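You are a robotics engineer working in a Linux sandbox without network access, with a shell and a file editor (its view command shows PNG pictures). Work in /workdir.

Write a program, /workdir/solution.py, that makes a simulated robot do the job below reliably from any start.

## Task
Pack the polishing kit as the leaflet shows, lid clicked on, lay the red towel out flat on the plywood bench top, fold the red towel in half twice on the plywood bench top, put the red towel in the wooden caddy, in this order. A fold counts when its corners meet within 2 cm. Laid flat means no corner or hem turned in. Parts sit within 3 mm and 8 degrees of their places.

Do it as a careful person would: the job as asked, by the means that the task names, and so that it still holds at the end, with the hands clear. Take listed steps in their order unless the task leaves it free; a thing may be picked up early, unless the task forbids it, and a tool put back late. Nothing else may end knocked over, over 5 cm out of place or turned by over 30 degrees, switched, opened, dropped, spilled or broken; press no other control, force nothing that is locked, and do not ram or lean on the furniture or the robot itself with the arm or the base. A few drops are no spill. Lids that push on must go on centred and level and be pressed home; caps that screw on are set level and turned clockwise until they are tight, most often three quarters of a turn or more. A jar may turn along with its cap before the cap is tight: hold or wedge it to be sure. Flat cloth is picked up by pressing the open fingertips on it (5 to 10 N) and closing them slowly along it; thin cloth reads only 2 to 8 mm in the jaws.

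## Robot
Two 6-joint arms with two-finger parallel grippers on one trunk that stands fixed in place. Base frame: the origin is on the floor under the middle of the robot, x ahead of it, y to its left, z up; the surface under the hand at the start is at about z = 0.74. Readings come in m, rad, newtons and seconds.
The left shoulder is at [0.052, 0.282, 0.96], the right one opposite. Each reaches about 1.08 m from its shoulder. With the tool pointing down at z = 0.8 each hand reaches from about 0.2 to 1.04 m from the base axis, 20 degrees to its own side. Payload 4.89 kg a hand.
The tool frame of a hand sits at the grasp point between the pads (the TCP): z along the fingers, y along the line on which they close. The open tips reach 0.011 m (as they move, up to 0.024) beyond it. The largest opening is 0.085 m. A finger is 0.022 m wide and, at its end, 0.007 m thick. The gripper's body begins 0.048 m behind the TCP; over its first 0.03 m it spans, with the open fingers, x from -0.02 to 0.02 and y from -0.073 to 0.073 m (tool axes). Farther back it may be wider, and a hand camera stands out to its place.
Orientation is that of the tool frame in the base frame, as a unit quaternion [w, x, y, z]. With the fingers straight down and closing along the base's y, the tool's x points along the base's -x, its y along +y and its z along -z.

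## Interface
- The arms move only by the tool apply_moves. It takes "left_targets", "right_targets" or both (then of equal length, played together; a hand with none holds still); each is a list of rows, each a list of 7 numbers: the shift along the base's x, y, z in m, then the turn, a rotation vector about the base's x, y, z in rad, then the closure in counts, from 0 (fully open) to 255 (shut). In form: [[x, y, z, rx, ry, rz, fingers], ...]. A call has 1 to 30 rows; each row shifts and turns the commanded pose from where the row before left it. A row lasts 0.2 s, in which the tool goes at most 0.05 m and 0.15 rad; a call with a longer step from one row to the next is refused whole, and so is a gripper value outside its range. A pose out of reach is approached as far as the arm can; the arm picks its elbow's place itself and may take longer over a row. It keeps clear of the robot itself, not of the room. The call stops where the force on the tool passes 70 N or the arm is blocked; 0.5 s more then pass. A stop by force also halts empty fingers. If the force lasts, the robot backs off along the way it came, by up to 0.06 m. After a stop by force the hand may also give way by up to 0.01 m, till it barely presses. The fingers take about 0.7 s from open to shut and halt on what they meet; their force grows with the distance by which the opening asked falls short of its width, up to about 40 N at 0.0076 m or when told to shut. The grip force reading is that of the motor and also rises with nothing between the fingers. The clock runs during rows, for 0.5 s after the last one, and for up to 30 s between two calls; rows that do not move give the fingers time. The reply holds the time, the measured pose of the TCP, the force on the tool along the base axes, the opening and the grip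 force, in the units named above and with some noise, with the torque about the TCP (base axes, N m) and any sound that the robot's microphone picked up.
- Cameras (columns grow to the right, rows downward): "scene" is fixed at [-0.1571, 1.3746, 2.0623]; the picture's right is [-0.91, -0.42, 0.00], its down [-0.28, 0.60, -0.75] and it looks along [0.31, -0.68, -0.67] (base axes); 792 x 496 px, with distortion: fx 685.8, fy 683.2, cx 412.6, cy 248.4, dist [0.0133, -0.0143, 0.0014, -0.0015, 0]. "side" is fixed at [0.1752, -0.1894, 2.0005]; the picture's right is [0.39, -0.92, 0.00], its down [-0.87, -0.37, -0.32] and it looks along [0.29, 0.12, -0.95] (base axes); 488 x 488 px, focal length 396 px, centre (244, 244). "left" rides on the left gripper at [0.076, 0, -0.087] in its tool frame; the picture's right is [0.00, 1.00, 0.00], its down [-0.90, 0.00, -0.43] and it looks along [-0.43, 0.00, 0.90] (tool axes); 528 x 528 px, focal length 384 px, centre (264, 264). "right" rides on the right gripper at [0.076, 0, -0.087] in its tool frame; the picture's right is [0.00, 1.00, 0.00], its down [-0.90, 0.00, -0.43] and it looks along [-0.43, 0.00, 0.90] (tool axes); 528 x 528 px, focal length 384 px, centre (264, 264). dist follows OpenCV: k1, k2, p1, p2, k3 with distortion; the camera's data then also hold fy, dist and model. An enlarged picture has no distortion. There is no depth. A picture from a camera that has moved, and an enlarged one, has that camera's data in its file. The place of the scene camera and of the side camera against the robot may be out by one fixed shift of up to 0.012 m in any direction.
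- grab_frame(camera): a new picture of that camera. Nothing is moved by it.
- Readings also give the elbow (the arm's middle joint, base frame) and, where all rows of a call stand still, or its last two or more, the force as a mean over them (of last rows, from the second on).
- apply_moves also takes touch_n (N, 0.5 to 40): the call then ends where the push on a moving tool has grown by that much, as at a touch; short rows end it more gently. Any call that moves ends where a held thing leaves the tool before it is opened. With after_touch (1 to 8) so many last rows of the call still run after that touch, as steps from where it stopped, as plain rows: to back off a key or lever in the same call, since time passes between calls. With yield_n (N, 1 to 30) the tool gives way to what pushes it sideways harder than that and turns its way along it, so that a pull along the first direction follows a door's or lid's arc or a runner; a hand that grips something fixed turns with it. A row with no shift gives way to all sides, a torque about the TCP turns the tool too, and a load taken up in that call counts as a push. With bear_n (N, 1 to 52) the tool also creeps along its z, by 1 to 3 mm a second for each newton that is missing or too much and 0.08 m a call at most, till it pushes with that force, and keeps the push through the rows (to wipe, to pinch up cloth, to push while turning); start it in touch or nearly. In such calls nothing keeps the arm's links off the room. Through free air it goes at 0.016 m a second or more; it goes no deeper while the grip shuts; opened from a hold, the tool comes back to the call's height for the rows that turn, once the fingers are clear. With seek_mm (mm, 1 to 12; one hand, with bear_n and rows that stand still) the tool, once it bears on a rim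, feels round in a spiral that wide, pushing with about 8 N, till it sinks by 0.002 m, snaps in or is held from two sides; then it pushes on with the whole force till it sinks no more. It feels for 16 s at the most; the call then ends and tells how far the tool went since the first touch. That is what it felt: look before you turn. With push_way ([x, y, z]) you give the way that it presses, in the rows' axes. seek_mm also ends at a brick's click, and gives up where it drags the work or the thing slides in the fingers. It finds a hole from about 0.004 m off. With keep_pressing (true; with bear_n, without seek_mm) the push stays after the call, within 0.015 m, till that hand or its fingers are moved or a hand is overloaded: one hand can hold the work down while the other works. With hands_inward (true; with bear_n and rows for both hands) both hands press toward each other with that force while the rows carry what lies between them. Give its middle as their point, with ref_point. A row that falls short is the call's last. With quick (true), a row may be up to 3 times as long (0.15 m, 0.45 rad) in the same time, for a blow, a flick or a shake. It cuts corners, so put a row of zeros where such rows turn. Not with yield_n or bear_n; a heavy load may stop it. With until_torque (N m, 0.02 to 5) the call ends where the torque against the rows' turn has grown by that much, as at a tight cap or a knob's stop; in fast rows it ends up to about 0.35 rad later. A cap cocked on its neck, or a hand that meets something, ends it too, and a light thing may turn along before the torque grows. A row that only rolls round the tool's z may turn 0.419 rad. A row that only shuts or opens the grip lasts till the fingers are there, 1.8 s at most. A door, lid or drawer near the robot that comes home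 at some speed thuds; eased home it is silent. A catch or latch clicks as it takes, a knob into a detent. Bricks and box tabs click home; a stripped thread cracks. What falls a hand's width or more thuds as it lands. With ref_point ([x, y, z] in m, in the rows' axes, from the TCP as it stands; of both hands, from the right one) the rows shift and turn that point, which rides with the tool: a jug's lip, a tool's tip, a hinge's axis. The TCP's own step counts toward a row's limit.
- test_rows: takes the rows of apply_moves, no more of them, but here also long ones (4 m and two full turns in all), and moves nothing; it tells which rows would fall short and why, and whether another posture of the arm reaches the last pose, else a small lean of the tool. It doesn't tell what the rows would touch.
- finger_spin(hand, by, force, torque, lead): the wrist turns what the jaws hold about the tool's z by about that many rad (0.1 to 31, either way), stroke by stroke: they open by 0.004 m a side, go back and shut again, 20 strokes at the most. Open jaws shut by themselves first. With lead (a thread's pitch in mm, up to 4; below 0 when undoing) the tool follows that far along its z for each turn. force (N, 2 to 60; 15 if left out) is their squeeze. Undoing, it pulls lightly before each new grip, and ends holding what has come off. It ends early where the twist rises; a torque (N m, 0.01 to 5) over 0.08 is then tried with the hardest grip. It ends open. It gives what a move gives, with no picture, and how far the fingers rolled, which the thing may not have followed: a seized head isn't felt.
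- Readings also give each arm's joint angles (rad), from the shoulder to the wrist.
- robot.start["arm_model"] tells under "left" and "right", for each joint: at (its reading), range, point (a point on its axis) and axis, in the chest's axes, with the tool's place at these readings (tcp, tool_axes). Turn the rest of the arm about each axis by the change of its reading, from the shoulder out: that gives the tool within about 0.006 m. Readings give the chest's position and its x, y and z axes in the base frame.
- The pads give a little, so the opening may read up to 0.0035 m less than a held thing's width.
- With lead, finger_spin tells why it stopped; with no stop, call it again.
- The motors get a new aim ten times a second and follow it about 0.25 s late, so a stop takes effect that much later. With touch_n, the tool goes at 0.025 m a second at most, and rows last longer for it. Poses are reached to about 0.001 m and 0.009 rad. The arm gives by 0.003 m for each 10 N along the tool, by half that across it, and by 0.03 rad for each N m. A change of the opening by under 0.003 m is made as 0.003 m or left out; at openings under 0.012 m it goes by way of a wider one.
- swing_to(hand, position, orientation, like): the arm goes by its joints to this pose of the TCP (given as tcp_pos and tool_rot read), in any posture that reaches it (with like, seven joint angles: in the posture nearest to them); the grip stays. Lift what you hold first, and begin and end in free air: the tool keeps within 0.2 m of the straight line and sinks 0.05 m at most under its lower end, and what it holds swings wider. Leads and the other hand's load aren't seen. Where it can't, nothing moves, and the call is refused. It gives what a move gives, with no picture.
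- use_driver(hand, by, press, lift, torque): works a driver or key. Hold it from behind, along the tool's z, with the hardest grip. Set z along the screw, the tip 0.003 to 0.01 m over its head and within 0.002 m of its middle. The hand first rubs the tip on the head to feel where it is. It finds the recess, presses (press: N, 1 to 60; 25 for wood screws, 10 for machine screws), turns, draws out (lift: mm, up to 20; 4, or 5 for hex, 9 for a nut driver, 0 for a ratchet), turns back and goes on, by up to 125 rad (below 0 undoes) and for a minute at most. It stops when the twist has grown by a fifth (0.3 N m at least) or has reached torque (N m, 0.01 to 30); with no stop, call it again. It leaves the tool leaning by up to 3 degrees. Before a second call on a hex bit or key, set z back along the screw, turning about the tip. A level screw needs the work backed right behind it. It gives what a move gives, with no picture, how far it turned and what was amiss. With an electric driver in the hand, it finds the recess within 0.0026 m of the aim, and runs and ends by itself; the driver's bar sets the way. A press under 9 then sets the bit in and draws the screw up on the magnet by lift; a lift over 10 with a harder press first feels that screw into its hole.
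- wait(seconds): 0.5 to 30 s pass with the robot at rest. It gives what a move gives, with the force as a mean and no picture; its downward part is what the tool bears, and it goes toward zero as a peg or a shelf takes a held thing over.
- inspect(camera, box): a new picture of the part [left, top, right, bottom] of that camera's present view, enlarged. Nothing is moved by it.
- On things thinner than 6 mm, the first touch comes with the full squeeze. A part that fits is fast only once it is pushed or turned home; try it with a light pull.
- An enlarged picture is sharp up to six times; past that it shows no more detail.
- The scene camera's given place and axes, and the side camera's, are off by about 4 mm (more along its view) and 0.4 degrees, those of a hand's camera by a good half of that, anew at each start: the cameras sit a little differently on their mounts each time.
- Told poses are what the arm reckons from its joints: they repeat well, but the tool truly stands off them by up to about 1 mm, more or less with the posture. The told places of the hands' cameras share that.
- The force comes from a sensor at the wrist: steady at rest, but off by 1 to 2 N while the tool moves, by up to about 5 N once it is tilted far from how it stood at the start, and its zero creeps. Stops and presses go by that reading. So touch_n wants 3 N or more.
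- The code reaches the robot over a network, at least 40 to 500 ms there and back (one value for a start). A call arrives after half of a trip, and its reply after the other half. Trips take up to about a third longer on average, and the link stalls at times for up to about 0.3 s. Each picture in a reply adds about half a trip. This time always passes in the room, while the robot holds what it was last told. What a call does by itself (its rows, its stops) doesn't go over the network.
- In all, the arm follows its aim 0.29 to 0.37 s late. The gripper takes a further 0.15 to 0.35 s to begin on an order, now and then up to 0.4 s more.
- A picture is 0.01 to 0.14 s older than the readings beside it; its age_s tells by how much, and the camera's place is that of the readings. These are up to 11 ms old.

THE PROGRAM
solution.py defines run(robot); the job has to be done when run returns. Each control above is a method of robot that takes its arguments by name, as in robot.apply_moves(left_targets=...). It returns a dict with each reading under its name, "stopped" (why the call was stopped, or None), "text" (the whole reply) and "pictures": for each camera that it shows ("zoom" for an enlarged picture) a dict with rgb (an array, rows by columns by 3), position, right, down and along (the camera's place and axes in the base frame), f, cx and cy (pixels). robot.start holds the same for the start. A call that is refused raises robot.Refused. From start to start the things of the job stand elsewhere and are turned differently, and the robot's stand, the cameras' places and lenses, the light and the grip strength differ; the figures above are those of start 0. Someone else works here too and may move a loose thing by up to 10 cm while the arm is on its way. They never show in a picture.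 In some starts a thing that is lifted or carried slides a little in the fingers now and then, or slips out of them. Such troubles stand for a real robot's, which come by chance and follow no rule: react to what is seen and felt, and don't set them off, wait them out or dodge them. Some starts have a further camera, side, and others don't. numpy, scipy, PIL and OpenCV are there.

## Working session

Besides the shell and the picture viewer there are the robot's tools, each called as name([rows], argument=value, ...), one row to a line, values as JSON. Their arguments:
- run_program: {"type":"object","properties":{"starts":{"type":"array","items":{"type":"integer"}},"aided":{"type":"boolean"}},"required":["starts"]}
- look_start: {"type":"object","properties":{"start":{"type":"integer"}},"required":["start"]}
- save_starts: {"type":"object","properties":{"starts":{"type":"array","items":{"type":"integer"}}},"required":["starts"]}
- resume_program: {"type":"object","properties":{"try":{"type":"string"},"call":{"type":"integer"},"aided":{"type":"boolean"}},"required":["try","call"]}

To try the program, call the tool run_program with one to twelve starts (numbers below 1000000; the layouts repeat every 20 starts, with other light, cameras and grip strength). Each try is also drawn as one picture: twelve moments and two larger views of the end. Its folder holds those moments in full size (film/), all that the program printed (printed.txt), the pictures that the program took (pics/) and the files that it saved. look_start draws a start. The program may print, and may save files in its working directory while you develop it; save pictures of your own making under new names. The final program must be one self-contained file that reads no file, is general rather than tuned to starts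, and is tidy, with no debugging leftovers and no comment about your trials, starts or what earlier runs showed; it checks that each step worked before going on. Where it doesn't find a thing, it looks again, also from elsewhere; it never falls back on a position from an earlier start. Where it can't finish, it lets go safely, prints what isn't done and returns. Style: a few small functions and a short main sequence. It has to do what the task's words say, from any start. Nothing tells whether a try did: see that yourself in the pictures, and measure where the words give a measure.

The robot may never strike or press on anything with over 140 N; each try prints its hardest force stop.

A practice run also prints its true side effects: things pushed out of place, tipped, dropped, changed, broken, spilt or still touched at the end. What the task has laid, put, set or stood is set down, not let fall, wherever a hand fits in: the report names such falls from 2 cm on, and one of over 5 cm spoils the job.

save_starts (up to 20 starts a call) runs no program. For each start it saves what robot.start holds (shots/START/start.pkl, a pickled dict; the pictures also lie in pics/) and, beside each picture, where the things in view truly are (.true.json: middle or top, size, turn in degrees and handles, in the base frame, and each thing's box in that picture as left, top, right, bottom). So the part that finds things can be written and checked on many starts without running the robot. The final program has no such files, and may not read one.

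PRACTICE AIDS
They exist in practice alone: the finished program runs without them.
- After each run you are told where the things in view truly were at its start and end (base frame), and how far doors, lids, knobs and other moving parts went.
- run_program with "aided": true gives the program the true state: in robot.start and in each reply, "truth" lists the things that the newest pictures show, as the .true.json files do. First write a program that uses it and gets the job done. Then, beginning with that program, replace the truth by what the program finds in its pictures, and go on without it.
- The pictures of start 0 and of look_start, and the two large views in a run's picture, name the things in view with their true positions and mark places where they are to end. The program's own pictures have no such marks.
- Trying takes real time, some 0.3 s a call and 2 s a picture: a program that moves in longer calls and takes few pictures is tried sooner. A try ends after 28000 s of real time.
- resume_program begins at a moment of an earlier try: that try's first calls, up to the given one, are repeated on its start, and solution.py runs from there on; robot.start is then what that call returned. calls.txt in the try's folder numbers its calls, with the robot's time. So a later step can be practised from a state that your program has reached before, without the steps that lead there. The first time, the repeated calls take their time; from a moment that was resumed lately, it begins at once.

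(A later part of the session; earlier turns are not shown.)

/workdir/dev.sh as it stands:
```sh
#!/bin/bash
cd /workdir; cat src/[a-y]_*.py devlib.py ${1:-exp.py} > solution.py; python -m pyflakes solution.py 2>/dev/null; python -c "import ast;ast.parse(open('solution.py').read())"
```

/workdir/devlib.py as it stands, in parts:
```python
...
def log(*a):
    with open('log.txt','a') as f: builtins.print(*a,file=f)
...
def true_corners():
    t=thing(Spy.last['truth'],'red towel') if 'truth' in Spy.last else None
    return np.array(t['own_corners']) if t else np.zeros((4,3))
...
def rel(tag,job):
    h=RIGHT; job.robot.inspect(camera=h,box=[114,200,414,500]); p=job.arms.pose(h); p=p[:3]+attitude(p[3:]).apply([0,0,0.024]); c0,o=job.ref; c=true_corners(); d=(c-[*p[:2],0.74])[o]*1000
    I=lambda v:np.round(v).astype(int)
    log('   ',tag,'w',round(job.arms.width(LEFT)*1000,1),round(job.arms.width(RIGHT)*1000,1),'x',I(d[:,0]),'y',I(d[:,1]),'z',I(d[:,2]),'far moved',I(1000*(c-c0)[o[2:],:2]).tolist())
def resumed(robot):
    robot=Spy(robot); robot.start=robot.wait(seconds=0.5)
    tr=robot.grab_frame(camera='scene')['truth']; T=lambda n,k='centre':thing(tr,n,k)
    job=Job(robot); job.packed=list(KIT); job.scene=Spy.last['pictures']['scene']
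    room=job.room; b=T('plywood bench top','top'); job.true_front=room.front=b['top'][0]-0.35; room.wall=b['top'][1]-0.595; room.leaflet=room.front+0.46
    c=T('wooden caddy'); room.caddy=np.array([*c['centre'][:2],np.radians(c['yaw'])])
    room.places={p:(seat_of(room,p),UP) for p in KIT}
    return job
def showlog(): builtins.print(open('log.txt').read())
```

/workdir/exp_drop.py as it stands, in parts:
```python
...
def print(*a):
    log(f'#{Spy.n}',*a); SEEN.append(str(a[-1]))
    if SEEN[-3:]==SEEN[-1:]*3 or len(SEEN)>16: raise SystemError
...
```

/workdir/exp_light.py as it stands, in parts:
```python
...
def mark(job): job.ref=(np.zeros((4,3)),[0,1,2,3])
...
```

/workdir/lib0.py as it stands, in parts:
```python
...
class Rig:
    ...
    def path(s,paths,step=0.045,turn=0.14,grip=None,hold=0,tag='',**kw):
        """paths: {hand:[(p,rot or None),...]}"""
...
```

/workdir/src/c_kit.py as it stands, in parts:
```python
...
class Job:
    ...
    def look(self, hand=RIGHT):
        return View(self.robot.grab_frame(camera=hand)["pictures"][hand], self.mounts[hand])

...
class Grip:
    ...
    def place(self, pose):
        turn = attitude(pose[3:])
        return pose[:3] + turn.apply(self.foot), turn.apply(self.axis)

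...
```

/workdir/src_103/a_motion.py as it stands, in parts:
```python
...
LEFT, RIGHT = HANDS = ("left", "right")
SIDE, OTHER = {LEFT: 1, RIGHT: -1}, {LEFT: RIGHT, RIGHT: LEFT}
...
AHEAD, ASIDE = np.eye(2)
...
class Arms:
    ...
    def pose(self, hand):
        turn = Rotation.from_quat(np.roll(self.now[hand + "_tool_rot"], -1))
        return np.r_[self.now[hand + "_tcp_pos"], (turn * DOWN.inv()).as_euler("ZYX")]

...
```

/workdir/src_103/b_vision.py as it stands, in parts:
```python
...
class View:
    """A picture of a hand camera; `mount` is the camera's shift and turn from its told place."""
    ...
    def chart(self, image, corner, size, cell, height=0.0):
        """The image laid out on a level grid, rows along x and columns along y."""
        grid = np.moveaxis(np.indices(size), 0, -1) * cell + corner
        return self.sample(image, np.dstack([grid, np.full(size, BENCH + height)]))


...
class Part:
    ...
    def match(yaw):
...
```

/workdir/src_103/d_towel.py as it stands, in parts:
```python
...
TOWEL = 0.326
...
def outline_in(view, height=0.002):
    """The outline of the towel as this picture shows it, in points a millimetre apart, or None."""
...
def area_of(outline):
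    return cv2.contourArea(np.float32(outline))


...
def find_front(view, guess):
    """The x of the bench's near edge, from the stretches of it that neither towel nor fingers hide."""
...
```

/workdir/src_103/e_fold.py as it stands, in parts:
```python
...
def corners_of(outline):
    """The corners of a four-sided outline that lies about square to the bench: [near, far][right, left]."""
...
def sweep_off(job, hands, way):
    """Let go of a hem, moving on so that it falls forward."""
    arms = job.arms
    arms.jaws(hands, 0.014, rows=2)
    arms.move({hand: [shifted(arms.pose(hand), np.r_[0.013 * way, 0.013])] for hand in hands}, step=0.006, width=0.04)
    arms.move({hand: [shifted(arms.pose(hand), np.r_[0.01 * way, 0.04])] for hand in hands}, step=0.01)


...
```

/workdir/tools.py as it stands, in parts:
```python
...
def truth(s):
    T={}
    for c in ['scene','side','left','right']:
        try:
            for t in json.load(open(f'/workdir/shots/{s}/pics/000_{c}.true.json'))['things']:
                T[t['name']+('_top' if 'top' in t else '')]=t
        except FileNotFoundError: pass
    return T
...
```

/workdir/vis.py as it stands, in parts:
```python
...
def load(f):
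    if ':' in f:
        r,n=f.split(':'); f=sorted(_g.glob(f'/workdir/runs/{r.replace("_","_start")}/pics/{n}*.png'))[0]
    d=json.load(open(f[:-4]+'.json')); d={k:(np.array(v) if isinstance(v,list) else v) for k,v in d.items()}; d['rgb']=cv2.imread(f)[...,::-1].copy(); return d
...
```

View /workdir/tmp/sheet.png

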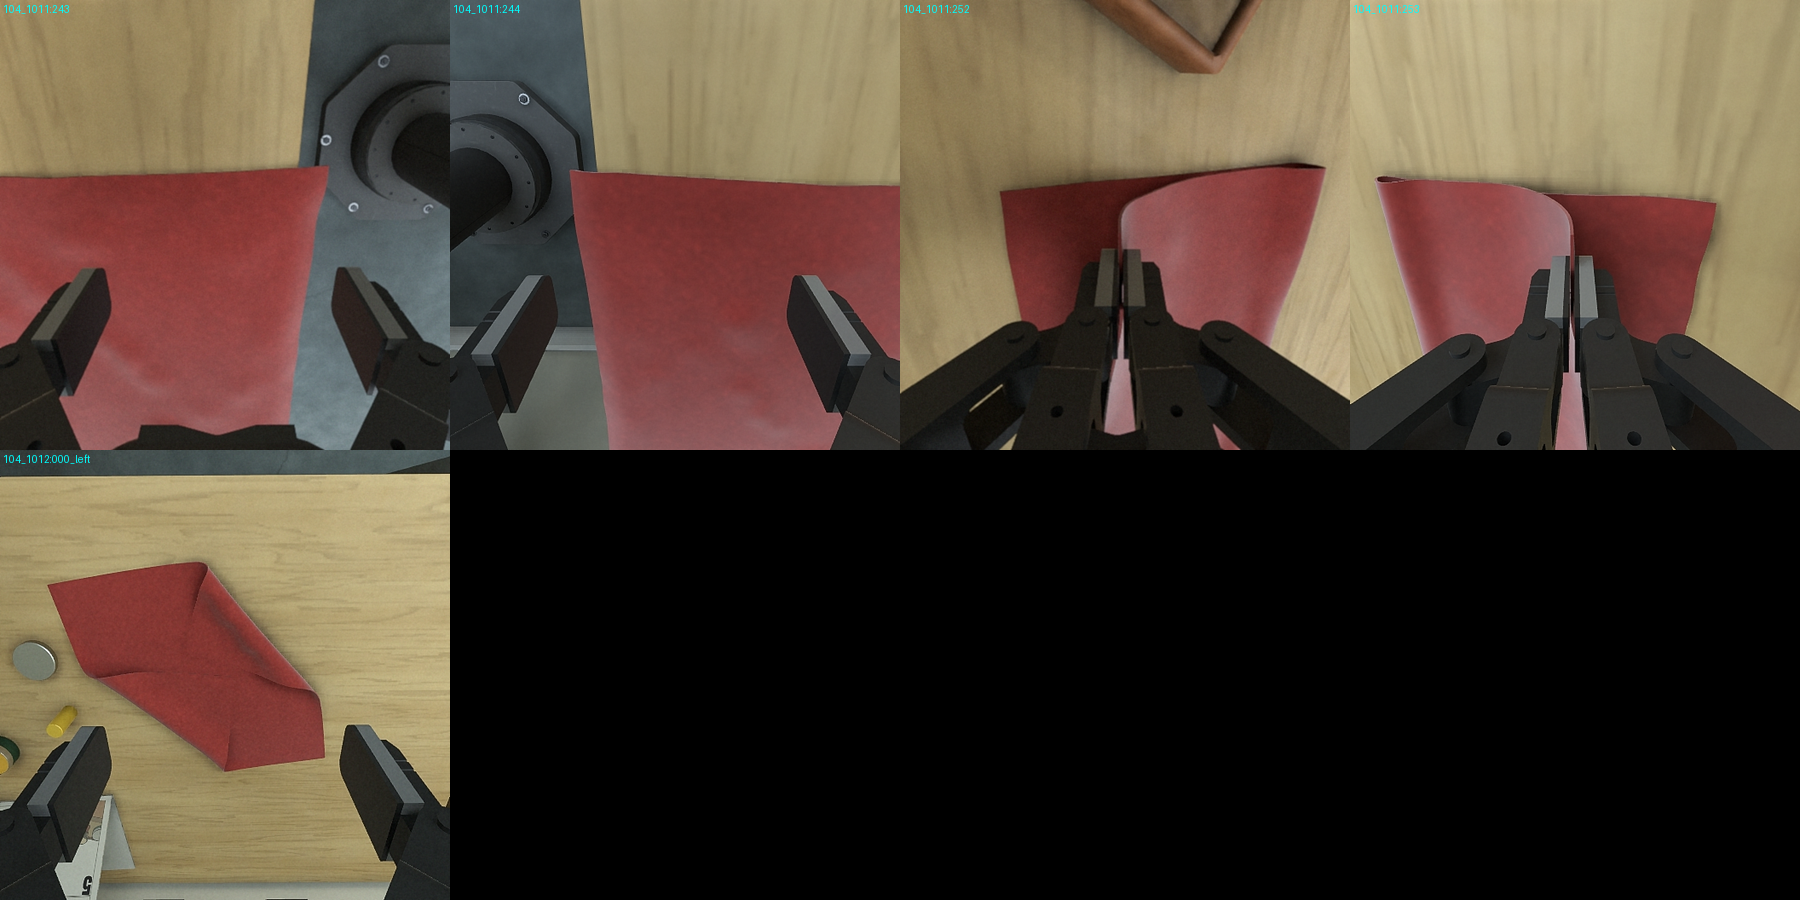

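```bash
cd /workdir; cat py; cat vis.py tmp/vis.py 2>/dev/null | head -60; sed -n 1,140p src/b_vision.py; cat tmp/f2.py
```

```text
#!/bin/bash
cd /workdir; PYTHONPATH=/workdir:$PYTHONPATH python "$@"
import sys; sys.path.insert(0,'/workdir')
from tools import *
import glob as _g
for f in sorted(_g.glob('/workdir/src/[a-y]_*.py')): exec(compile(open(f).read(),f,'exec'))
np.set_printoptions(precision=4,suppress=True,linewidth=170)
TN=dict(zip(['wax tin','tin lid','round waxing brush','phial of polish','carnauba stick'],KIT))
def logs(pat='011'):
    for r in sorted(_g.glob(f'/workdir/runs/{pat}*')):
        s=int(r.split('start')[1]); yield s,truth(s),pickle.load(open(r+'/log.pkl','rb'))
PAL=dict(wood=(200,170,110),pale=(255,255,200),tray=(150,80,40),towel=(255,0,120),yellow=(255,255,0),grey=(180,200,255),black=(0,0,0),red=(255,0,0),brown=(70,30,0),green=(0,160,0))
def classes(v): return sum(v.shares[k][...,None]*np.array(c) for k,c in PAL.items()).astype(np.uint8)
def load(f):
    if ':' in f:
        r,n=f.split(':'); f=sorted(_g.glob(f'/workdir/runs/{r.replace("_","_start")}/pics/{n}*.png'))[0]
    d=json.load(open(f[:-4]+'.json')); d={k:(np.array(v) if isinstance(v,list) else v) for k,v in d.items()}; d['rgb']=cv2.imread(f)[...,::-1].copy(); return d
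import json
# ---------------------------------------------------------------- seeing

# log(red/green), log(green/blue) and log(green), each less that of the bench top: middle, spread
COLOURS = {
    "wood": ((0.01, 0.0, -0.15), (0.04, 0.07, 0.40)),
    "pale": ((-0.06, -0.09, 0.10), (0.03, 0.05, 0.25)),
    "tray": ((0.21, 0.0, -0.40), (0.06, 0.09, 0.30)),
    "towel": ((0.60, -0.27, -0.65), (0.20, 0.07, 0.45)),
    "yellow": ((0.04, 0.55, 0.0), (0.08, 0.16, 0.30)),
    "grey": ((-0.15, -0.28, 0.15), (0.05, 0.07, 0.35)),
    "black": ((-0.13, -0.28, -1.15), (0.09, 0.12, 0.45)),
    "red": ((0.52, 0.13, -1.00), (0.12, 0.12, 0.30)),
    "brown": ((0.27, 0.16, -1.10), (0.08, 0.12, 0.25)),
    "green": ((-0.33, 0.04, -0.90), (0.14, 0.09, 0.30)),
}


class View:
    """A picture of a hand camera; `mount` is the camera's shift and turn from its told place."""

    def __init__(self, picture, mount=np.zeros(6)):
        self.picture = picture
        self.remount(mount)
        light = np.log(cv2.GaussianBlur(picture["rgb"].astype(np.float32), (0, 0), 0.7) + 4)
        tint = np.dstack([light[..., 0] - light[..., 1], light[..., 1] - light[..., 2], light[..., 1]])
        wood = (abs(tint[..., 0] - 0.13) < 0.13) & (abs(tint[..., 1] - 0.32) < 0.12) & (tint[..., 2] > 3.9)
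        self.tint = tint - (np.median(tint[wood], axis=0) if wood.any() else np.float32([0.13, 0.31, 5.0]))
        odds = {name: (1 + (((self.tint - middle) / spread) ** 2).sum(axis=2) / 8) ** -6
                for name, (middle, spread) in COLOURS.items()}
        total = sum(odds.values())
        self.shares = {name: (odd / total).astype(np.float32) for name, odd in odds.items()}
        lacquer = cv2.GaussianBlur(self.shares["red"], (0, 0), 8) > 0.15    # its gloss and its shade count too
        self.shares["red"] += lacquer * (self.shares["towel"] + self.shares["brown"])
        self.shares["pale"] += self.shares["grey"]

    def remount(self, mount):
        axes = np.array([self.picture[name] for name in ("right", "down", "along")])
        self.place = self.picture["position"] + mount[:3] @ axes
        self.axes = Rotation.from_rotvec(mount[3:]).as_matrix() @ axes
        self.centre = np.array([self.picture["cx"], self.picture["cy"]]) - 0.5

    def pixel(self, points):
        seen = (points - self.place) @ self.axes.T
        return self.centre + self.picture["f"] * seen[..., :2] / np.maximum(seen[..., 2:], 0.01)

    def point(self, pixel, z):
        """Where the ray of a pixel meets the level z."""
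        ray = np.r_[(pixel - self.centre) / self.picture["f"], 1] @ self.axes
        return self.place + ray * (z - self.place[2]) / ray[2]

    def sample(self, image, points):
        where = self.pixel(points).astype(np.float32)
        return cv2.remap(image, where[..., 0], where[..., 1], cv2.INTER_LINEAR)

    def chart(self, image, corner, size, cell, height=0.0):
        """The image laid out on a level grid, rows along x and columns along y."""
        grid = np.moveaxis(np.indices(size), 0, -1) * cell + corner
        return self.sample(image, np.dstack([grid, np.full(size, BENCH + height)]))


def peak(scores, blur=1.0):
    """The highest score and its (row, column), to a fraction of a cell."""
    scores = np.pad(cv2.GaussianBlur(scores, (0, 0), blur), 1, mode="edge")
    row, column = np.array(np.unravel_index(scores[1:-1, 1:-1].argmax(), np.subtract(scores.shape, 2))) + 1
    lines = scores[row - 1:row + 2, column], scores[row, column - 1:column + 2]
    fine = [(c - a) / (2 * (2 * b - a - c) + 1e-9) for a, b, c in lines]
    return scores[row, column], np.array([row, column]) - 1 + fine


# ---------------------------------------------------------------- the kit

@dataclass(eq=False)
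class Part:
    """A round part of the kit."""
    name: str
    profile: list           # (height, radius, colour of the band below), from the foot up
    keys: list              # the colours that give it away
    sure: float             # the match from which on it counts as found
    grip: float             # height of the fingertips over its foot when it is held
    socket: float           # its socket's place along the caddy

    def __post_init__(self):
        self.radius, self.height = self.profile[0][1], self.profile[-1][0]


TIN = Part("wax tin", [(0, .026, None), (0, .026, None), (.02, .026, "green"), (.03, .026, None), (.03, .0245, None),
                       (.03, 0, "yellow")], ["yellow", "green"], 0.55, 0.020, -0.0765)
LID = Part("tin lid", [(0, .028, None), (.01, .028, None), (.01, .0275, None), (.01, 0, "grey")],
           ["grey"], 0.55, 0.002, -0.0765)
BRUSH = Part("brush", [(0, .017, None), (.002, .016, None), (.017, .016, "red"), (.031, .0135, "red"),
                       (.042, .0155, "red"), (.066, .018, None), (.072, .016, "pale")], ["red"], 0.4, 0.026, -0.0135)
PHIAL = Part("phial", [(0, .014, None), (.0175, .014, "brown"), (.044, .014, None), (.0495, .014, "brown"),
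                       (.058, .0095, "brown"), (.072, .0095, "black")], ["black"], 0.3, 0.026, 0.0415)
STICK = Part("wax stick", [(0, .011, None), (.05, .011, "yellow")], ["yellow"], 0.55, 0.026, 0.0895)
KIT = [TIN, LID, BRUSH, PHIAL, STICK]
CHAMFER = 0.00125


def stencils(view, part, foot, axis, sunk):
    """For each colour of the part, weights that favour it where it would show and not round about."""
    side = unit(np.cross(axis, [0.3, 0.5, 0.01]))
    turns = np.linspace(0, 2 * np.pi, 32)
    circle = np.outer(np.cos(turns), side) + np.outer(np.sin(turns), np.cross(axis, side))
    rings = np.array([view.pixel(foot + max(height, sunk) * axis + radius * circle)
                      for height, radius, _ in part.profile])
    rim = int(np.clip(0.25 * np.ptp(rings[0], axis=0).max(), 2, 12))
    corner = np.floor(rings.min(axis=(0, 1))) - rim
    size = np.minimum(rings.max(axis=(0, 1)) - corner + rim + 1, 600).astype(int)
    drawing = np.zeros(size[::-1], np.uint8)
    colours = [colour or (None if axis[2] > 0.5 else "pale") for _, _, colour in part.profile]
    for band in range(1, len(rings))[::1 if (view.place - foot) @ axis > 0 else -1]:
        hull = cv2.convexHull(np.int32(16 * (rings[band - 1:band + 1] - corner).reshape(-1, 2)))
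        cv2.fillConvexPoly(drawing, hull, 1 + colours.index(colours[band]), shift=4)
    shown = {colour: drawing == 1 + colours.index(colour) for colour in colours[1:] if colour}
    trust = dict.fromkeys(shown, 1) | {"pale": 0.25 if axis[2] > 0.5 else 0.6}      # bristles turn grey in the shade
    area = max(sum(trust[colour] * shown[colour].sum() for colour in shown), 0.3 * np.count_nonzero(drawing), 1)
    return corner, size, {
        colour: np.float32((2 * mask - (ndimage.distance_transform_edt(~mask) <= rim)) * trust[colour] / area)
        for colour, mask in shown.items()}


def fit_part(view, part, foot, axis=UP, reach=12, rounds=3, sunk=0.0):
    """Shift the part on its level until it matches the picture best: (score up to 1, foot)."""
    for _ in range(rounds):
        corner, size, weights = stencils(view, part, foot, axis, sunk)
        crop = np.c_[np.eye(2), reach - corner]
        score, shift = peak(sum(
            cv2.matchTemplate(cv2.warpAffine(view.shares[colour], crop, tuple(size + 2 * reach)), weight, cv2.TM_CCORR)
            for colour, weight in weights.items()))
        middle = foot + axis * part.height / 2
        foot = foot + view.point(view.pixel(middle) + shift[::-1] - reach, middle[2]) - middle
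    return score, foot


def fit_lying(view, part, middle, angles=np.arange(0, 6.2, 0.39)):
    """The best match of the part on its side, near this middle and one of these directions: (score, foot, axis)."""
    def lying(angle, middle, reach):
        axis = np.r_[heading(angle), 0]
        score, foot = fit_part(view, part, middle - axis * part.height / 2, axis, reach, rounds=1)
        return score, angle, foot + axis * part.height / 2
import glob,re,sys,numpy as np
np.set_printoptions(precision=2,suppress=True,linewidth=150)
V=lambda s:[np.array(x.split(),float) for x in re.findall(r'\[([^\]]*)\]',s)]
for F in (1,2):
  rows=[];names=[]
  for r in sorted(sum((glob.glob(f'/workdir/runs/{p}*') for p in sys.argv[1:]),[])):
    try:
        L=open(r+'/log.txt').read().split('\n')
        i=[k for k,l in enumerate(L) if 'FOLDS %d'%F in l and 'GAP' in l][0]
        g=np.array(eval(re.search(r'GAP \d+ (.*)',L[i]).group(1))); pre=L[:i]
        last=lambda key:[l for l in pre if re.match(r'#\d+ '+key,l)]
        tilt=float(last('fold ')[-1].split(' ')[3]); ov=V(last('overhang')[-1]); fr=V(last('front')[-1])[0]
        near=np.mean([V(l)[0][0] for l in last('near')[-2:]]); far=np.mean([V(l)[0][0] for l in last('corner')[-2:]])
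        e=g[:,0].mean() if F==1 else g[1:,0].mean()-g[0,0]/2
        rows.append((e,ov[0].mean(),fr[1]-fr[0],near,far,tilt,ov[1][:2].mean())); names.append(r[-11:])
    except Exception as e: pass
  R=np.array(rows); print('fold',F,len(R),'mean',R.mean(0),'sd',R.std(0))
  for cols in ([1],[1,2],[1,2,4],[1,2,3,4],[1,2,3,4,5],[6],[4]):
    A=np.c_[np.ones(len(R)),R[:,cols]-R[:,cols].mean(0)]; c=np.linalg.lstsq(A,R[:,0],rcond=None)[0]; print(cols,c,'res',(R[:,0]-A@c).std().round(2))
  o=np.argsort(R[:,1]+R[:,2]); print(np.c_[R[o,1]+R[o,2],R[o,0],R[o,4]].T.round(0).astype(int))
```

```bash
cd /workdir; cat > tmp/ov.py <<'E'
from vis import *
import re,glob,sys
V=lambda s:[np.array(x.split(),float) for x in re.findall(r'\[([^\]]*)\]',s)]
def hover(view,hand,front):
    f=find_front(view,front); cell=0.0005
    y0=view.place[1]-0.25
    ch=view.chart(view.shares['towel'],np.array([f-0.05,y0]),(200,1000),cell,-0.0035)
    cols=np.flatnonzero(ch[110:130].mean(0)>0.5)
    edge=cols.min() if hand==RIGHT else cols.max()
    out=[]
    for d in (5,20,35):
        c=edge-SIDE[hand]*int(d*2); col=ch[:,c-6:c+7].mean(1)
        out.append(1000*cell*(col[:100].clip(0.1,0.9)-0.1).sum()/0.8)
    return f,out
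def triples(r):
    fs=sorted(glob.glob(r+'/pics/*.png')); N={int(f.split('/')[-1][:3]):f for f in fs if 'zoom' not in f and 'scene' not in f}
    return [(N[n],N[n+1],N[n+2]) for n in N if n>100 and 'right' in N[n] and 'left' in N.get(n+1,'') and 'right' in N.get(n+2,'')]
if __name__=='__main__':
  rows={1:[],2:[]}
  for r in sorted(sum((glob.glob(f'/workdir/runs/{p}*') for p in sys.argv[1:]),[])):
    T=triples(r)
    if len(T)!=2: continue
    s=int(r.split('start')[1]); tf=None
    import os
    L=open(r+'/log.txt').read().split('\n') if os.path.exists(r+'/log.txt') else None
    for F,t in zip((1,2),T):
        v=[View(load(f)) for f in t[:2]]; g=v[0].place[0]
        o=[hover(v[0],RIGHT,g),hover(v[1],LEFT,g)]
        line=f"{r[-13:]} F{F} R {np.round(o[0][1],1)} L {np.round(o[1][1],1)} dfront {1000*(o[1][0]-o[0][0]):.1f}"
        if L:
            try: i=[k for k,l in enumerate(L) if 'FOLDS %d'%F in l and 'GAP' in l][0]
            except IndexError: continue
            gp=np.array(eval(re.search(r'GAP \d+ (.*)',L[i]).group(1))); pre=L[:i]
            last=lambda key:[l for l in pre if re.match(r'#\d+ '+key,l)]
            ov=V(last('overhang')[-1]); tilt=float(last('fold ')[-1].split(' ')[3]); fr=V(last('front')[-1])[0]
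            e=gp[:,0].mean() if F==1 else gp[1:,0].mean()-gp[0,0]/2
            if int(r.split('/')[-1][:3])>=97: e-=1.3*(ov[0].mean()-21)*-1+ (0)
            rows[F].append((e,ov[0].mean(),ov[1][:2].mean(),*np.mean([o[0][1],o[1][1]],0),tilt,fr[1]-fr[0],int(r.split('/')[-1][:3])>=97,fr[1]))
            line+=f" est {ov[0]} true {ov[1][:2]} e {gp[:,0]} tilt {tilt}"
        print(line)
  pickle.dump(rows,open('/workdir/tmp/ov.pkl','wb'))
E
./py tmp/ov.py 082 083 091 097 103 104 | sort -k2,2 -s | cut -c1-150
```

```text
s/082_start21 F1 R [50. 50. 50.] L [34.1 33.7 32.8] dfront -48.0 est [18.4 20.6] true [19. 18.] e [ 4 -1] tilt 0.7
s/082_start22 F1 R [32.3 29.8 29.1] L [50. 50. 50.] dfront 22.5 est [21.2 21.9] true [20. 18.] e [3 4] tilt 0.7
s/082_start24 F1 R [50. 50. 50.] L [50. 50. 50.] dfront -18.5 est [18.8 19.3] true [16. 15.] e [-6 -7] tilt 0.9
s/082_start25 F1 R [50. 50. 50.] L [50. 50. 50.] dfront -21.0 est [23.3 19.1] true [23. 18.] e [6 3] tilt 1.0
s/082_start27 F1 R [50. 50. 50.] L [36.5 36.9 36.2] dfront -50.5 est [21.4 22.4] true [18. 18.] e [ 2 -1] tilt 0.9
s/082_start29 F1 R [50. 50. 50.] L [35.4 35.4 35.2] dfront -48.5 est [22.5 21. ] true [18. 17.] e [ 2 -1] tilt 1.0
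s/082_start30 F1 R [50. 50. 50.] L [50. 50. 50.] dfront -17.0 est [18.5 23.3] true [20. 17.] e [ 1 -2] tilt 0.7
s/082_start32 F1 R [50. 50. 50.] L [36.1 35.1 34.1] dfront -40.0 est [20.5 21.9] true [19. 17.] e [ 3 -4] tilt 0.9
s/082_start37 F1 R [50. 50. 50.] L [50. 50. 50.] dfront -19.0 est [22.5 19.6] true [17. 17.] e [ 2 -1] tilt 0.7
s/082_start38 F1 R [50. 50. 50.] L [30.6 31.6 31.6] dfront -37.0 est [20.2 17. ] true [17. 12.] e [-2 -4] tilt 1.0
s/082_start39 F1 R [50. 50. 50.] L [50. 50. 50.] dfront -18.0 est [16.1 20.6] true [18. 13.] e [-6 -4] tilt 0.7
s/082_start40 F1 R [50. 50. 50.] L [50. 50. 50.] dfront -4.0 est [21.5 23.3] true [19. 16.] e [3 0] tilt 0.7
s/083_start26 F1 R [50. 50. 50.] L [36.5 36.7 35.8] dfront -44.5 est [15.6 20.4] true [19. 14.] e [-5 -1] tilt 1.0
s/083_start28 F1 R [50. 50. 50.] L [35.2 34.8 34.4] dfront -41.5 est [22.8 22.5] true [19. 18.] e [ 2 -3] tilt 0.9
s/083_start31 F1 R [50. 50. 50.] L [50. 50. 50.] dfront -17.0 est [20.7 22. ] true [19. 18.] e [1 4] tilt 0.7
s/083_start33 F1 R [50. 50. 50.] L [35.9 36.3 35.8] dfront -30.5 est [17.9 19. ] true [18. 17.] e [-4 -7] tilt 0.9
s/083_start34 F1 R [50. 50. 50.] L [34.6 34.9 34.4] dfront -39.5 est [19.  17.9] true [16. 15.] e [-7 -6] tilt 0.7
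s/083_start35 F1 R [50. 50. 50.] L [35.1 34.7 34.8] dfront -46.5 est [20.8 22.4] true [18. 17.] e [ 2 -2] tilt 0.9
s/083_start36 F1 R [50. 50. 50.] L [37.  37.1 36.7] dfront -43.5 est [20.8 21.5] true [17. 15.] e [ 3 -3] tilt 0.7
s/083_start38 F1 R [50. 50. 50.] L [33.7 34.3 34.3] dfront -37.5 est [18.4 20.6] true [16. 15.] e [2 0] tilt 1.0
s/083_start58 F1 R [50. 50. 50.] L [34.6 35.3 35.6] dfront -40.5 est [22.9 19.7] true [21. 16.] e [ 3 -8] tilt 1.0
/091_start100 F1 R [50. 50. 50.] L [33.5 33.7 33.8] dfront -42.5 est [19.3 19.8] true [14. 14.] e [ -8 -10] tilt 0.7
/091_start101 F1 R [50. 50. 50.] L [34.6 34.8 34.1] dfront -50.5 est [19.4 22.9] true [19. 16.] e [3 1] tilt 0.7
/091_start103 F1 R [50. 50. 50.] L [50. 50. 50.] dfront -17.0 est [21.8 21.4] true [18. 17.] e [3 0] tilt 0.9
/091_start105 F1 R [50. 50. 50.] L [50. 50. 50.] dfront -26.0 est [19.9 22.8] true [20. 18.] e [2 3] tilt 1.0
/091_start109 F1 R [50. 50. 50.] L [36.7 36.8 36.3] dfront -42.5 est [21.9 23.9] true [17. 17.] e [3 0] tilt 1.0
/091_start112 F1 R [50. 50. 50.] L [35.8 36.  36.1] dfront -40.0 est [19.6 21.1] true [18. 17.] e [-7 -5] tilt 0.9
/091_start113 F1 R [50. 50. 50.] L [35.7 35.7 35.4] dfront -44.0 est [16.4 19.8] true [17. 12.] e [-9 -8] tilt 0.9
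/091_start114 F1 R [50. 50. 50.] L [35.9 35.  34.1] dfront -41.0 est [16.7 21.6] true [19. 14.] e [-5 -8] tilt 0.7
/091_start118 F1 R [50. 50. 50.] L [35.5 35.6 34.5] dfront -45.0 est [18.2 22.9] true [19. 17.] e [-5  0] tilt 1.0
/091_start119 F1 R [50. 50. 50.] L [50. 50. 50.] dfront -18.5 est [21.3 23.1] true [22. 18.] e [2 6] tilt 0.7
/097_start120 F1 R [35.3 32.2 30.2] L [35.1 35.2 35.2] dfront 1.5 est [18.3 20. ] true [20. 18.] e [7 2] tilt 0.7
/097_start122 F1 R [50. 50. 50.] L [50. 50. 50.] dfront -14.5 est [19.2 21.7] true [16. 15.] e [2 3] tilt 0.7
/097_start126 F1 R [50. 50. 50.] L [35.2 35.4 35.1] dfront -52.0 est [16.5 20.8] true [18. 15.] e [-2 -5] tilt 1.0
/097_start127 F1 R [50. 50. 50.] L [36.6 36.4 36.3] dfront -33.0 est [22.9 19.9] true [18. 18.] e [2 0] tilt 0.9
/097_start128 F1 R [50. 50. 50.] L [36.  35.3 34.5] dfront -42.5 est [22.5 21.9] true [20. 19.] e [ 2 -3] tilt 0.9
/097_start130 F1 R [50. 50. 50.] L [37.1 36.8 36.3] dfront -46.5 est [21.6 19.9] true [18. 16.] e [ 0 -2] tilt 0.7
/097_start131 F1 R [50. 50. 50.] L [50. 50. 50.] dfront -20.5 est [22.3 23. ] true [20. 17.] e [1 1] tilt 0.7
/097_start133 F1 R [50. 50. 50.] L [36.8 36.2 35.1] dfront -41.0 est [21.3 21.3] true [20. 13.] e [0 3] tilt 0.9
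/097_start134 F1 R [50. 50. 50.] L [35.5 35.6 34.9] dfront -39.5 est [21.8 19.4] true [19. 16.] e [-1 -4] tilt 0.7
/097_start135 F1 R [50. 50. 50.] L [35.9 36.7 35.5] dfront -42.5 est [21.2 20. ] true [20. 17.] e [2 3] tilt 0.9
/097_start136 F1 R [50. 50. 50.] L [35.3 35.5 35.2] dfront -38.5 est [20.1 21.7] true [21. 19.] e [ 7 -1] tilt 0.7
/097_start137 F1 R [50. 50. 50.] L [50. 50. 50.] dfront -19.5 est [20.8 22.5] true [20. 19.] e [ 5 -4] tilt 0.7
103_start1000 F1 R [50. 50. 50.] L [36.5 36.8 36.1] dfront -44.5
103_start1001 F1 R [50. 50. 50.] L [35.  34.4 33.6] dfront -37.0
103_start1002 F1 R [29.4 30.2 30.3] L [50. 50. 50.] dfront 23.5
103_start1003 F1 R [50. 50. 50.] L [50. 50. 50.] dfront -22.0
103_start1004 F1 R [50. 50. 50.] L [50. 50. 50.] dfront -14.5
103_start1005 F1 R [50. 50. 50.] L [50. 50. 50.] dfront -24.5
103_start1006 F1 R [50. 50. 50.] L [35.4 35.2 34.3] dfront -42.0
103_start1007 F1 R [50. 50. 50.] L [35.7 34.9 34. ] dfront -31.5
103_start1008 F1 R [50. 50. 50.] L [35.9 35.7 35.1] dfront -44.0
103_start1009 F1 R [50. 50. 50.] L [34.9 34.6 34. ] dfront -40.5
104_start1010 F1 R [50. 50. 50.] L [34.4 35.1 35. ] dfront -41.5
104_start1011 F1 R [50. 50. 50.] L [50. 50. 50.] dfront -21.0
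104_start1012 F1 R [50. 50. 50.] L [35.  35.4 34.8] dfront -43.5
104_start1014 F1 R [50. 50. 50.] L [35.8 36.4 35.2] dfront -40.5
104_start1015 F1 R [50. 50. 50.] L [34.6 35.2 35.2] dfront -51.5
104_start1016 F1 R [50. 50. 50.] L [36.7 36.7 36.9] dfront -45.5
104_start1017 F1 R [50. 50. 50.] L [50. 50. 50.] dfront -18.5
104_start1018 F1 R [50. 50. 50.] L [35.6 35.5 35.3] dfront -41.5
s/082_start21 F2 R [50. 50. 50.] L [50. 50. 50.] dfront -10.5 est [20.8 19.8] true [19. 18.] e [-2  6  6] tilt 0.7
s/082_start22 F2 R [50. 50. 50.] L [50. 50. 50.] dfront -3.5 est [19.  18.1] true [15. 13.] e [0 3 3] tilt 0.7
s/082_start24 F2 R [48.9 50.  50. ] L [50. 50. 50.] dfront -9.5 est [22.1 19.4] true [16. 16.] e [0 6 3] tilt 1.0
s/082_start25 F2 R [40.4 36.3 32.2] L [50. 50. 50.] dfront 51.5 est [21.1 23.2] true [19. 19.] e [11  0 10] tilt 1.0
s/082_start27 F2 R [49.8 50.  50. ] L [50. 50. 50.] dfront -19.0 est [20.1 17.5] true [16. 15.] e [ 1 -1 -1] tilt 1.0
s/082_start29 F2 R [50. 50. 50.] L [50. 50. 50.] dfront 0.5 est [22.8 22.1] true [18. 17.] e [1 3 1] tilt 1.0
s/082_start30 F2 R [48.7 50.  50. ] L [50. 50. 50.] dfront -18.5 est [20.6 19.9] true [17. 16.] e [-1  6  5] tilt 0.6
s/082_start32 F2 R [47.3 50.  50. ] L [50. 50. 50.] dfront -19.0 est [19.5 19. ] true [15. 14.] e [-1  1  0] tilt 1.0
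s/082_start37 F2 R [49.8 50.  50. ] L [50. 50. 50.] dfront -25.5 est [21.5 20.4] true [21. 21.] e [0 8 5] tilt 0.7
s/082_start39 F2 R [50. 50. 50.] L [50. 50. 50.] dfront -14.5 est [25.  20.2] true [19. 17.] e [ 2 10  9] tilt 0.7
s/082_start40 F2 R [50. 50. 50.] L [50. 50. 50.] dfront -28.5 est [19.1 18.9] true [14. 12.] e [0 3 3] tilt 0.6
s/083_start26 F2 R [50. 50. 50.] L [50. 50. 50.] dfront -4.0 est [21.9 17.1] true [17. 14.] e [ 0 -3 -2] tilt 1.0
s/083_start28 F2 R [49.4 50.  50. ] L [50. 50. 50.] dfront -18.0 est [19.8 17.1] true [15. 13.] e [-1 -3 -3] tilt 1.0
s/083_start31 F2 R [50. 50. 50.] L [50. 50. 50.] dfront 2.0 est [21.3 16.7] true [15. 13.] e [1 5 3] tilt 0.7
s/083_start33 F2 R [48.4 49.8 44.6] L [50. 50. 50.] dfront 12.5 est [20.9 16.8] true [15. 14.] e [-1 -3 -3] tilt 1.0
s/083_start34 F2 R [48.5 50.  50. ] L [50. 50. 50.] dfront -27.0 est [23.1 20.6] true [19. 18.] e [1 9 6] tilt 0.6
s/083_start35 F2 R [50. 50. 50.] L [50. 50. 50.] dfront -8.5 est [25.  21.5] true [18. 18.] e [-1  4  3] tilt 1.0
s/083_start36 F2 R [50. 50. 50.] L [50. 50. 50.] dfront -12.5 est [21.5 19.6] true [15. 13.] e [0 4 2] tilt 0.5
s/083_start38 F2 R [50. 50. 50.] L [50. 50. 50.] dfront 4.5 est [20.4 19.2] true [14. 12.] e [0 3 2] tilt 1.0
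s/083_start58 F2 R [30.7 50.  50. ] L [50. 50. 50.] dfront -6.0 est [20.8 16.8] true [15. 13.] e [-3  3 -4] tilt 1.0
/091_start100 F2 R [49.9 50.  50. ] L [50. 50. 50.] dfront 0.0 est [18.9 17.3] true [13. 11.] e [ 0 -1 -7] tilt 0.6
/091_start101 F2 R [50. 50. 50.] L [50. 50. 50.] dfront -14.0 est [22.1 19.7] true [17. 14.] e [-1 -2 -4] tilt 0.7
/091_start103 F2 R [50. 50. 50.] L [50. 50. 50.] dfront 3.5 est [21.8 17.6] true [14. 13.] e [ 0  0 -1] tilt 1.0
/091_start105 F2 R [50.  50.  49.8] L [48.5 48.7 48.3] dfront -2.5 est [19.3 18.1] true [17. 17.] e [0 1 0] tilt 1.0
/091_start109 F2 R [50. 50. 50.] L [50. 50. 50.] dfront -16.5 est [20.9 18.5] true [15. 13.] e [1 6 0] tilt 1.0
/091_start112 F2 R [49.8 50.  50. ] L [50. 50. 50.] dfront -7.0 est [20.1 18.3] true [15. 14.] e [-1 -1 -5] tilt 1.0
/091_start113 F2 R [45.6 50.  50. ] L [50. 50. 50.] dfront -11.5 est [19.3 18.4] true [15. 14.] e [ 0  2 -3] tilt 1.0
/091_start114 F2 R [49.7 50.  50. ] L [50. 50. 50.] dfront 2.5 est [21.2 18.6] true [17. 15.] e [ 4  1 -1] tilt 0.6
/091_start118 F2 R [49.5 50.  50. ] L [50. 50. 50.] dfront -6.5 est [19.6 17. ] true [17. 16.] e [1 2 0] tilt 1.0
/091_start119 F2 R [43.8 50.  50. ] L [50. 50. 50.] dfront -25.0 est [19.9 19.9] true [20. 17.] e [0 6 5] tilt 0.7
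/097_start120 F2 R [50. 50. 50.] L [50. 50. 50.] dfront -10.5 est [22.2 19.3] true [17. 16.] e [-2  6  4] tilt 0.6
/097_start122 F2 R [50. 50. 50.] L [50. 50. 50.] dfront -10.0 est [20.1 17.4] true [14. 14.] e [-1  9  4] tilt 0.7
/097_start126 F2 R [49.8 50.  50. ] L [50. 50. 50.] dfront -22.5 est [20.9 19.2] true [18. 17.] e [ 1 -1 -5] tilt 1.0
/097_start127 F2 R [50. 50. 50.] L [50. 50. 50.] dfront -18.0 est [20.6 19.7] true [18. 17.] e [0 5 2] tilt 1.0
/097_start128 F2 R [50. 50. 50.] L [50. 50. 50.] dfront -9.5 est [25.3 21.2] true [18. 16.] e [-1  2 -1] tilt 1.0
/097_start130 F2 R [44.9 50.  50. ] L [50. 50. 50.] dfront 3.5 est [19. 19.] true [17. 17.] e [ 1 11  8] tilt 0.6
/097_start131 F2 R [50. 50. 50.] L [50. 50. 50.] dfront -18.5 est [23.1 21.2] true [17. 16.] e [0 3 1] tilt 0.7
/097_start133 F2 R [50. 50. 50.] L [40.6 40.6 39.3] dfront -39.5 est [19.8 19.8] true [20. 18.] e [0 6 6] tilt 1.0
/097_start134 F2 R [49. 50. 50.] L [50. 50. 50.] dfront -12.5 est [21.7 19. ] true [16. 15.] e [-2  7  4] tilt 0.6
/097_start135 F2 R [48.2 50.  50. ] L [50. 50. 50.] dfront -1.0 est [21.2 16.3] true [15. 15.] e [0 5 2] tilt 1.0
/097_start136 F2 R [50. 50. 50.] L [50. 50. 50.] dfront -10.0 est [17.6 18.5] true [18. 16.] e [1 4 2] tilt 0.5
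/097_start137 F2 R [49.5 50.  50. ] L [50. 50. 50.] dfront -19.0 est [19.9 17.7] true [16. 15.] e [-2  7  4] tilt 0.7
103_start1000 F2 R [46.5 50.  50. ] L [50. 50. 50.] dfront -24.0
103_start1001 F2 R [50. 50. 50.] L [50. 50. 50.] dfront -16.0
103_start1002 F2 R [50. 50. 50.] L [50. 50. 50.] dfront -12.0
103_start1003 F2 R [49.3 50.  50. ] L [50. 50. 50.] dfront -8.0
103_start1004 F2 R [50. 50. 50.] L [50. 50. 50.] dfront 15.5
103_start1005 F2 R [49.7 50.  50. ] L [50. 50. 50.] dfront 2.5
103_start1006 F2 R [44.2 50.  50. ] L [50. 50. 50.] dfront 14.0
103_start1007 F2 R [50. 50. 50.] L [50. 50. 50.] dfront -0.5
103_start1008 F2 R [49.9 50.  50. ] L [50. 50. 50.] dfront -21.5
103_start1009 F2 R [48.9 50.  50. ] L [50. 50. 50.] dfront -2.5
104_start1010 F2 R [46.9 50.  50. ] L [50. 50. 50.] dfront -26.5
104_start1011 F2 R [41.7 50.  50. ] L [50. 50. 50.] dfront -0.5
104_start1012 F2 R [50. 50. 50.] L [40.6 39.9 39.2] dfront -40.0
104_start1014 F2 R [49.8 50.  50. ] L [50. 50. 50.] dfront -6.5
104_start1015 F2 R [40.5 50.  50. ] L [50. 50. 50.] dfront -13.5
104_start1016 F2 R [50. 50. 50.] L [50. 50. 50.] dfront -11.5
104_start1017 F2 R [49.2 50.  50. ] L [50. 50. 50.] dfront -14.0
104_start1018 F2 R [46. 50. 50.] L [50. 50. 50.] dfront -3.0
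```

```bash
cd /workdir; grep -n "def truth" -A8 tools.py; python - <<'E'
import re
s=open('/workdir/tmp/ov.py').read()
s=s.replace("g=v[0].place[0]","g=FR[s%20]")
s=s.replace("if __name__","""FR={}
for k in range(20):
    for f in glob.glob(f'/workdir/shots/{k}/pics/*scene*.true.json'):
        d=json.load(open(f)); d=d['things'] if isinstance(d,dict) else d
        FR[k]=[t for t in d if t['name']=='plywood bench top' and 'top' in t][0]['top'][0]-0.35
if __name__""")
s=s.replace("dfront {1000*(o[1][0]-o[0][0]):.1f}","df {1000*(o[0][0]-g):.1f} {1000*(o[1][0]-g):.1f}")
open('/workdir/tmp/ov.py','w').write(s)
E
./py tmp/ov.py 082 083 091 097 103 104 > tmp/ov.txt; grep F1 tmp/ov.txt | tail -36 | cut -c1-150
```

```text
2:def truth(s):
3-    T={}
4-    for c in ['scene','side','left','right']:
5-        try:
6-            for t in json.load(open(f'/workdir/shots/{s}/pics/000_{c}.true.json'))['things']:
7-                T[t['name']+('_top' if 'top' in t else '')]=t
8-        except FileNotFoundError: pass
9-    return T
10-def start(s): return pickle.load(open(f'/workdir/shots/{s}/start.pkl','rb'))
/091_start109 F1 R [17.3 18.2 15.9] L [18.8 18.9 18.5] df 2.0 0.0 est [21.9 23.9] true [17. 17.] e [3 0] tilt 1.0
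/091_start112 F1 R [18.3 15.7 15.2] L [18.4 18.6 18.7] df 0.0 0.5 est [19.6 21.1] true [18. 17.] e [-7 -5] tilt 0.9
/091_start113 F1 R [13.4 13.2 12.2] L [18.3 18.3 18.1] df 1.0 -2.0 est [16.4 19.8] true [17. 12.] e [-9 -8] tilt 0.9
/091_start114 F1 R [15.4 14.8 14.7] L [18.9 18.  17.1] df 1.5 1.0 est [16.7 21.6] true [19. 14.] e [-5 -8] tilt 0.7
/091_start118 F1 R [18.5 15.4 15.5] L [18.2 18.3 17.2] df 1.5 -1.0 est [18.2 22.9] true [19. 17.] e [-5  0] tilt 1.0
/091_start119 F1 R [21.7 17.7 15. ] L [16.4 17.4 17.7] df 0.0 2.5 est [21.3 23.1] true [22. 18.] e [2 6] tilt 0.7
/097_start120 F1 R [22.3 19.2 17.1] L [17.9 18.1 18.1] df 2.0 -0.5 est [18.3 20. ] true [20. 18.] e [7 2] tilt 0.7
/097_start122 F1 R [16.3 15.6 15.2] L [17.1 17.6 17.2] df -0.5 2.5 est [19.2 21.7] true [16. 15.] e [2 3] tilt 0.7
/097_start126 F1 R [15.9 15.7 14.5] L [17.9 18.1 17.8] df 0.5 -3.0 est [16.5 20.8] true [18. 15.] e [-2 -5] tilt 1.0
/097_start127 F1 R [18.1 17.3 16.7] L [18.6 18.4 18.3] df 1.5 3.0 est [22.9 19.9] true [18. 18.] e [2 0] tilt 0.9
/097_start128 F1 R [18.2 15.1 15.4] L [18.9 18.2 17.4] df 0.0 0.5 est [22.5 21.9] true [20. 19.] e [ 2 -3] tilt 0.9
/097_start130 F1 R [18.5 14.6 13.8] L [18.9 18.8 18.2] df 3.0 -1.0 est [21.6 19.9] true [18. 16.] e [ 0 -2] tilt 0.7
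/097_start131 F1 R [20.  17.1 15.9] L [18.1 18.6 18. ] df 1.0 -1.0 est [22.3 23. ] true [20. 17.] e [1 1] tilt 0.7
/097_start133 F1 R [14.6 19.8 19.2] L [19.1 18.5 17.5] df 0.5 -0.5 est [21.3 21.3] true [20. 13.] e [0 3] tilt 0.9
/097_start134 F1 R [18.3 15.  14.7] L [17.5 17.9 17.2] df -0.5 1.5 est [21.8 19.4] true [19. 16.] e [-1 -4] tilt 0.7
/097_start135 F1 R [19.6 17.2 15.7] L [18.4 19.1 18.2] df 2.0 0.5 est [21.2 20. ] true [20. 17.] e [2 3] tilt 0.9
/097_start136 F1 R [20.8 17.5 15.9] L [18.1 18.3 18. ] df -1.5 3.0 est [20.1 21.7] true [21. 19.] e [ 7 -1] tilt 0.7
/097_start137 F1 R [20.8 19.8 16.9] L [19.3 19.4 19.6] df -4.0 -1.5 est [20.8 22.5] true [20. 19.] e [ 5 -4] tilt 0.7
103_start1000 F1 R [18.8 15.3 14.6] L [18.9 19.4 18.7] df 1.0 -0.5
103_start1001 F1 R [19.9 17.3 15.4] L [17.5 16.9 16.1] df -5.5 0.5
103_start1002 F1 R [16.3 17.  17.2] L [18.4 18.7 18.1] df 2.5 -0.5
103_start1003 F1 R [17.3 15.1 14. ] L [18.5 18.7 18.6] df 2.5 2.5
103_start1004 F1 R [14.1 12.2 12.2] L [17.8 18.3 17.5] df -2.0 1.0
103_start1005 F1 R [15.1 17.1 15.8] L [18.2 17.9 17. ] df 3.5 2.5
103_start1006 F1 R [18.6 17.  16.1] L [17.8 17.6 16.7] df 1.5 1.0
103_start1007 F1 R [19.5 17.  16.3] L [18.8 18.1 17.1] df 0.0 2.0
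103_start1008 F1 R [17.1 18.3 18.8] L [18.4 18.2 17.6] df 3.5 3.5
103_start1009 F1 R [17.5 17.9 16.2] L [17.5 17.2 16.6] df 1.5 3.0
104_start1010 F1 R [20.8 17.8 16.4] L [17.4 18.1 18.2] df 1.5 3.5
104_start1011 F1 R [17.9 16.1 14.9] L [16.  16.7 16.9] df 2.5 -1.0
104_start1012 F1 R [17.1 14.5 14.8] L [17.6 18.1 17.5] df 3.0 0.0
104_start1014 F1 R [17.5 15.6 15.3] L [18.7 19.3 18.2] df -1.5 0.5
104_start1015 F1 R [13.7 15.4 15.6] L [16.5 17.  17.1] df 1.0 -4.0
104_start1016 F1 R [18.1 17.4 16.7] L [19.2 19.3 19.4] df 1.0 -1.5
104_start1017 F1 R [17.5 17.5 15. ] L [16.9 17.6 17.2] df -2.0 0.0
104_start1018 F1 R [17.7 17.  15.9] L [18.1 18.  17.8] df 2.5 1.5
```

```bash
cd /workdir; cat > tmp/o2.py <<'E'
from vis import *
for f in ['104_1011:214','104_1011:221','104_1011:224','104_1011:231','104_1011:233']:
    v=View(load(f)); o=outline_in(v); fr=find_front(v,0.37)
    c=corners_of(o); print(f,fr,(1000*(fr+TOWEL-c[1,:,0])).round(1),(1000*(c[1,:,0]-c[0,:,0])).round(1),(1000*(c[:,1,1]-c[:,0,1])).round(1),area_of(o)/TOWEL**2)
print(truth(11)['plywood bench top_top']['top'])
E
./py tmp/o2.py; cat > exp_r.py <<'E'
def begin(job): pass
def run(robot):
    job=resumed(robot); arms=job.arms
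    mark(job); log('front',job.room.front, 'poses',arms.pose(RIGHT),arms.pose(LEFT)); log(true_corners())
    for h in HANDS: arms.asked[h]=0.0
    rel('down',job); job.look(RIGHT); job.look(LEFT)
    sweep_off(job,HANDS,AHEAD); rel('off',job); log(true_corners())
    showlog()
E
./dev.sh exp_r.py
```

```text
104_1011:214 0.37 [-94.1 -92.7] [311.  312.1] [312.1 313.5] 0.9228800201469629
104_1011:221 0.39199999999999996 [-30.6 -27.8] [321.4 320.2] [316.  308.3] 0.9473869966979327
104_1011:224 0.3585 [-63.1 -59.9] [320.1 319.1] [315.2 307.1] 0.9419389165968357
104_1011:231 0.39199999999999996 [-24.5 -22.8] [318.5 318.8] [315.9 308.8] 0.9408191391008617
104_1011:233 0.357 [-58.  -55.6] [318.6 318.3] [315.2 307.2] 0.9390220074189463
[0.79, 0.015, 0.74]
```

resume_program(try="104_start1011", call=213, aided=true)

```text
start 1011: the program ran to its end; ended at 511 s after 10 calls; force stops 0; side effects: none; picture: runs/106_start1011/film.png
truly, at the start (base frame, m): wooden caddy middle [0.684, -0.364, 0.755], turned -31.0 degrees; wax tin middle [0.761, -0.022, 0.755], turned -90.0 degrees; round waxing brush middle [0.59, -0.05, 0.776], turned 129.0 degrees; phial of polish middle [0.5, -0.086, 0.776], turned -31.0 degrees; carnauba stick middle [0.521, -0.033, 0.765], turned -73.0 degrees; tin lid middle [0.789, -0.107, 0.745], turned 138.0 degrees; red towel middle [0.668, 0.239, 0.744], its own corners [[0.622, 0.222, 0.742], [0.485, 0.099, 0.741], [0.678, 0.28, 0.742], [0.859, 0.37, 0.741]], 68% lying open; plywood bench top top [0.79, 0.015, 0.74], turned -90.0 degrees; wooden caddy top [0.665, -0.396, 0.745], turned -31.0 degrees
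truly, at the end (base frame, m): wooden caddy middle [0.684, -0.363, 0.755], turned -31.0 degrees; wax tin middle [0.676, -0.227, 0.767], turned -79.0 degrees; round waxing brush middle [0.729, -0.259, 0.788], turned 117.0 degrees; phial of polish middle [0.776, -0.288, 0.788], turned -89.0 degrees; carnauba stick middle [0.818, -0.312, 0.777], turned -96.0 degrees; tin lid middle [0.676, -0.227, 0.779], turned 138.0 degrees; red towel middle [0.667, 0.038, 0.742], its own corners [[0.742, 0.201, 0.743], [0.744, -0.124, 0.743], [0.747, -0.125, 0.741], [0.752, 0.202, 0.741]], 50% lying open; plywood bench top top [0.79, 0.015, 0.74], turned -90.0 degrees; wooden caddy top [0.665, -0.395, 0.745], turned -31.0 degrees; leaflet middle [1.024, -0.18, 0.873], turned -89.0 degrees
front 0.44000000000000006 poses [ 0.7332 -0.0977  0.7763  1.5694  0.0002  0.298 ] [ 0.7372  0.1772  0.7768 -1.5713 -0.0058 -0.3068]
[[ 0.733  0.201  0.764]
 [ 0.731 -0.122  0.768]
 [ 0.747 -0.125  0.741]
 [ 0.752  0.201  0.742]]
    down w 1.6 2.0 x [ 5  7 21 26] y [-24 299 -27 299] z [28 24  1  2] far moved [[0, 0], [0, 0]]
    off w 39.6 40.0 x [-5 -7 -2  3] y [-26 299 -27 300] z [3 3 1 1] far moved [[0, 0], [0, 1]]
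[[ 0.742  0.201  0.743]
 [ 0.744 -0.124  0.743]
 [ 0.747 -0.125  0.741]
 [ 0.752  0.202  0.741]]
```

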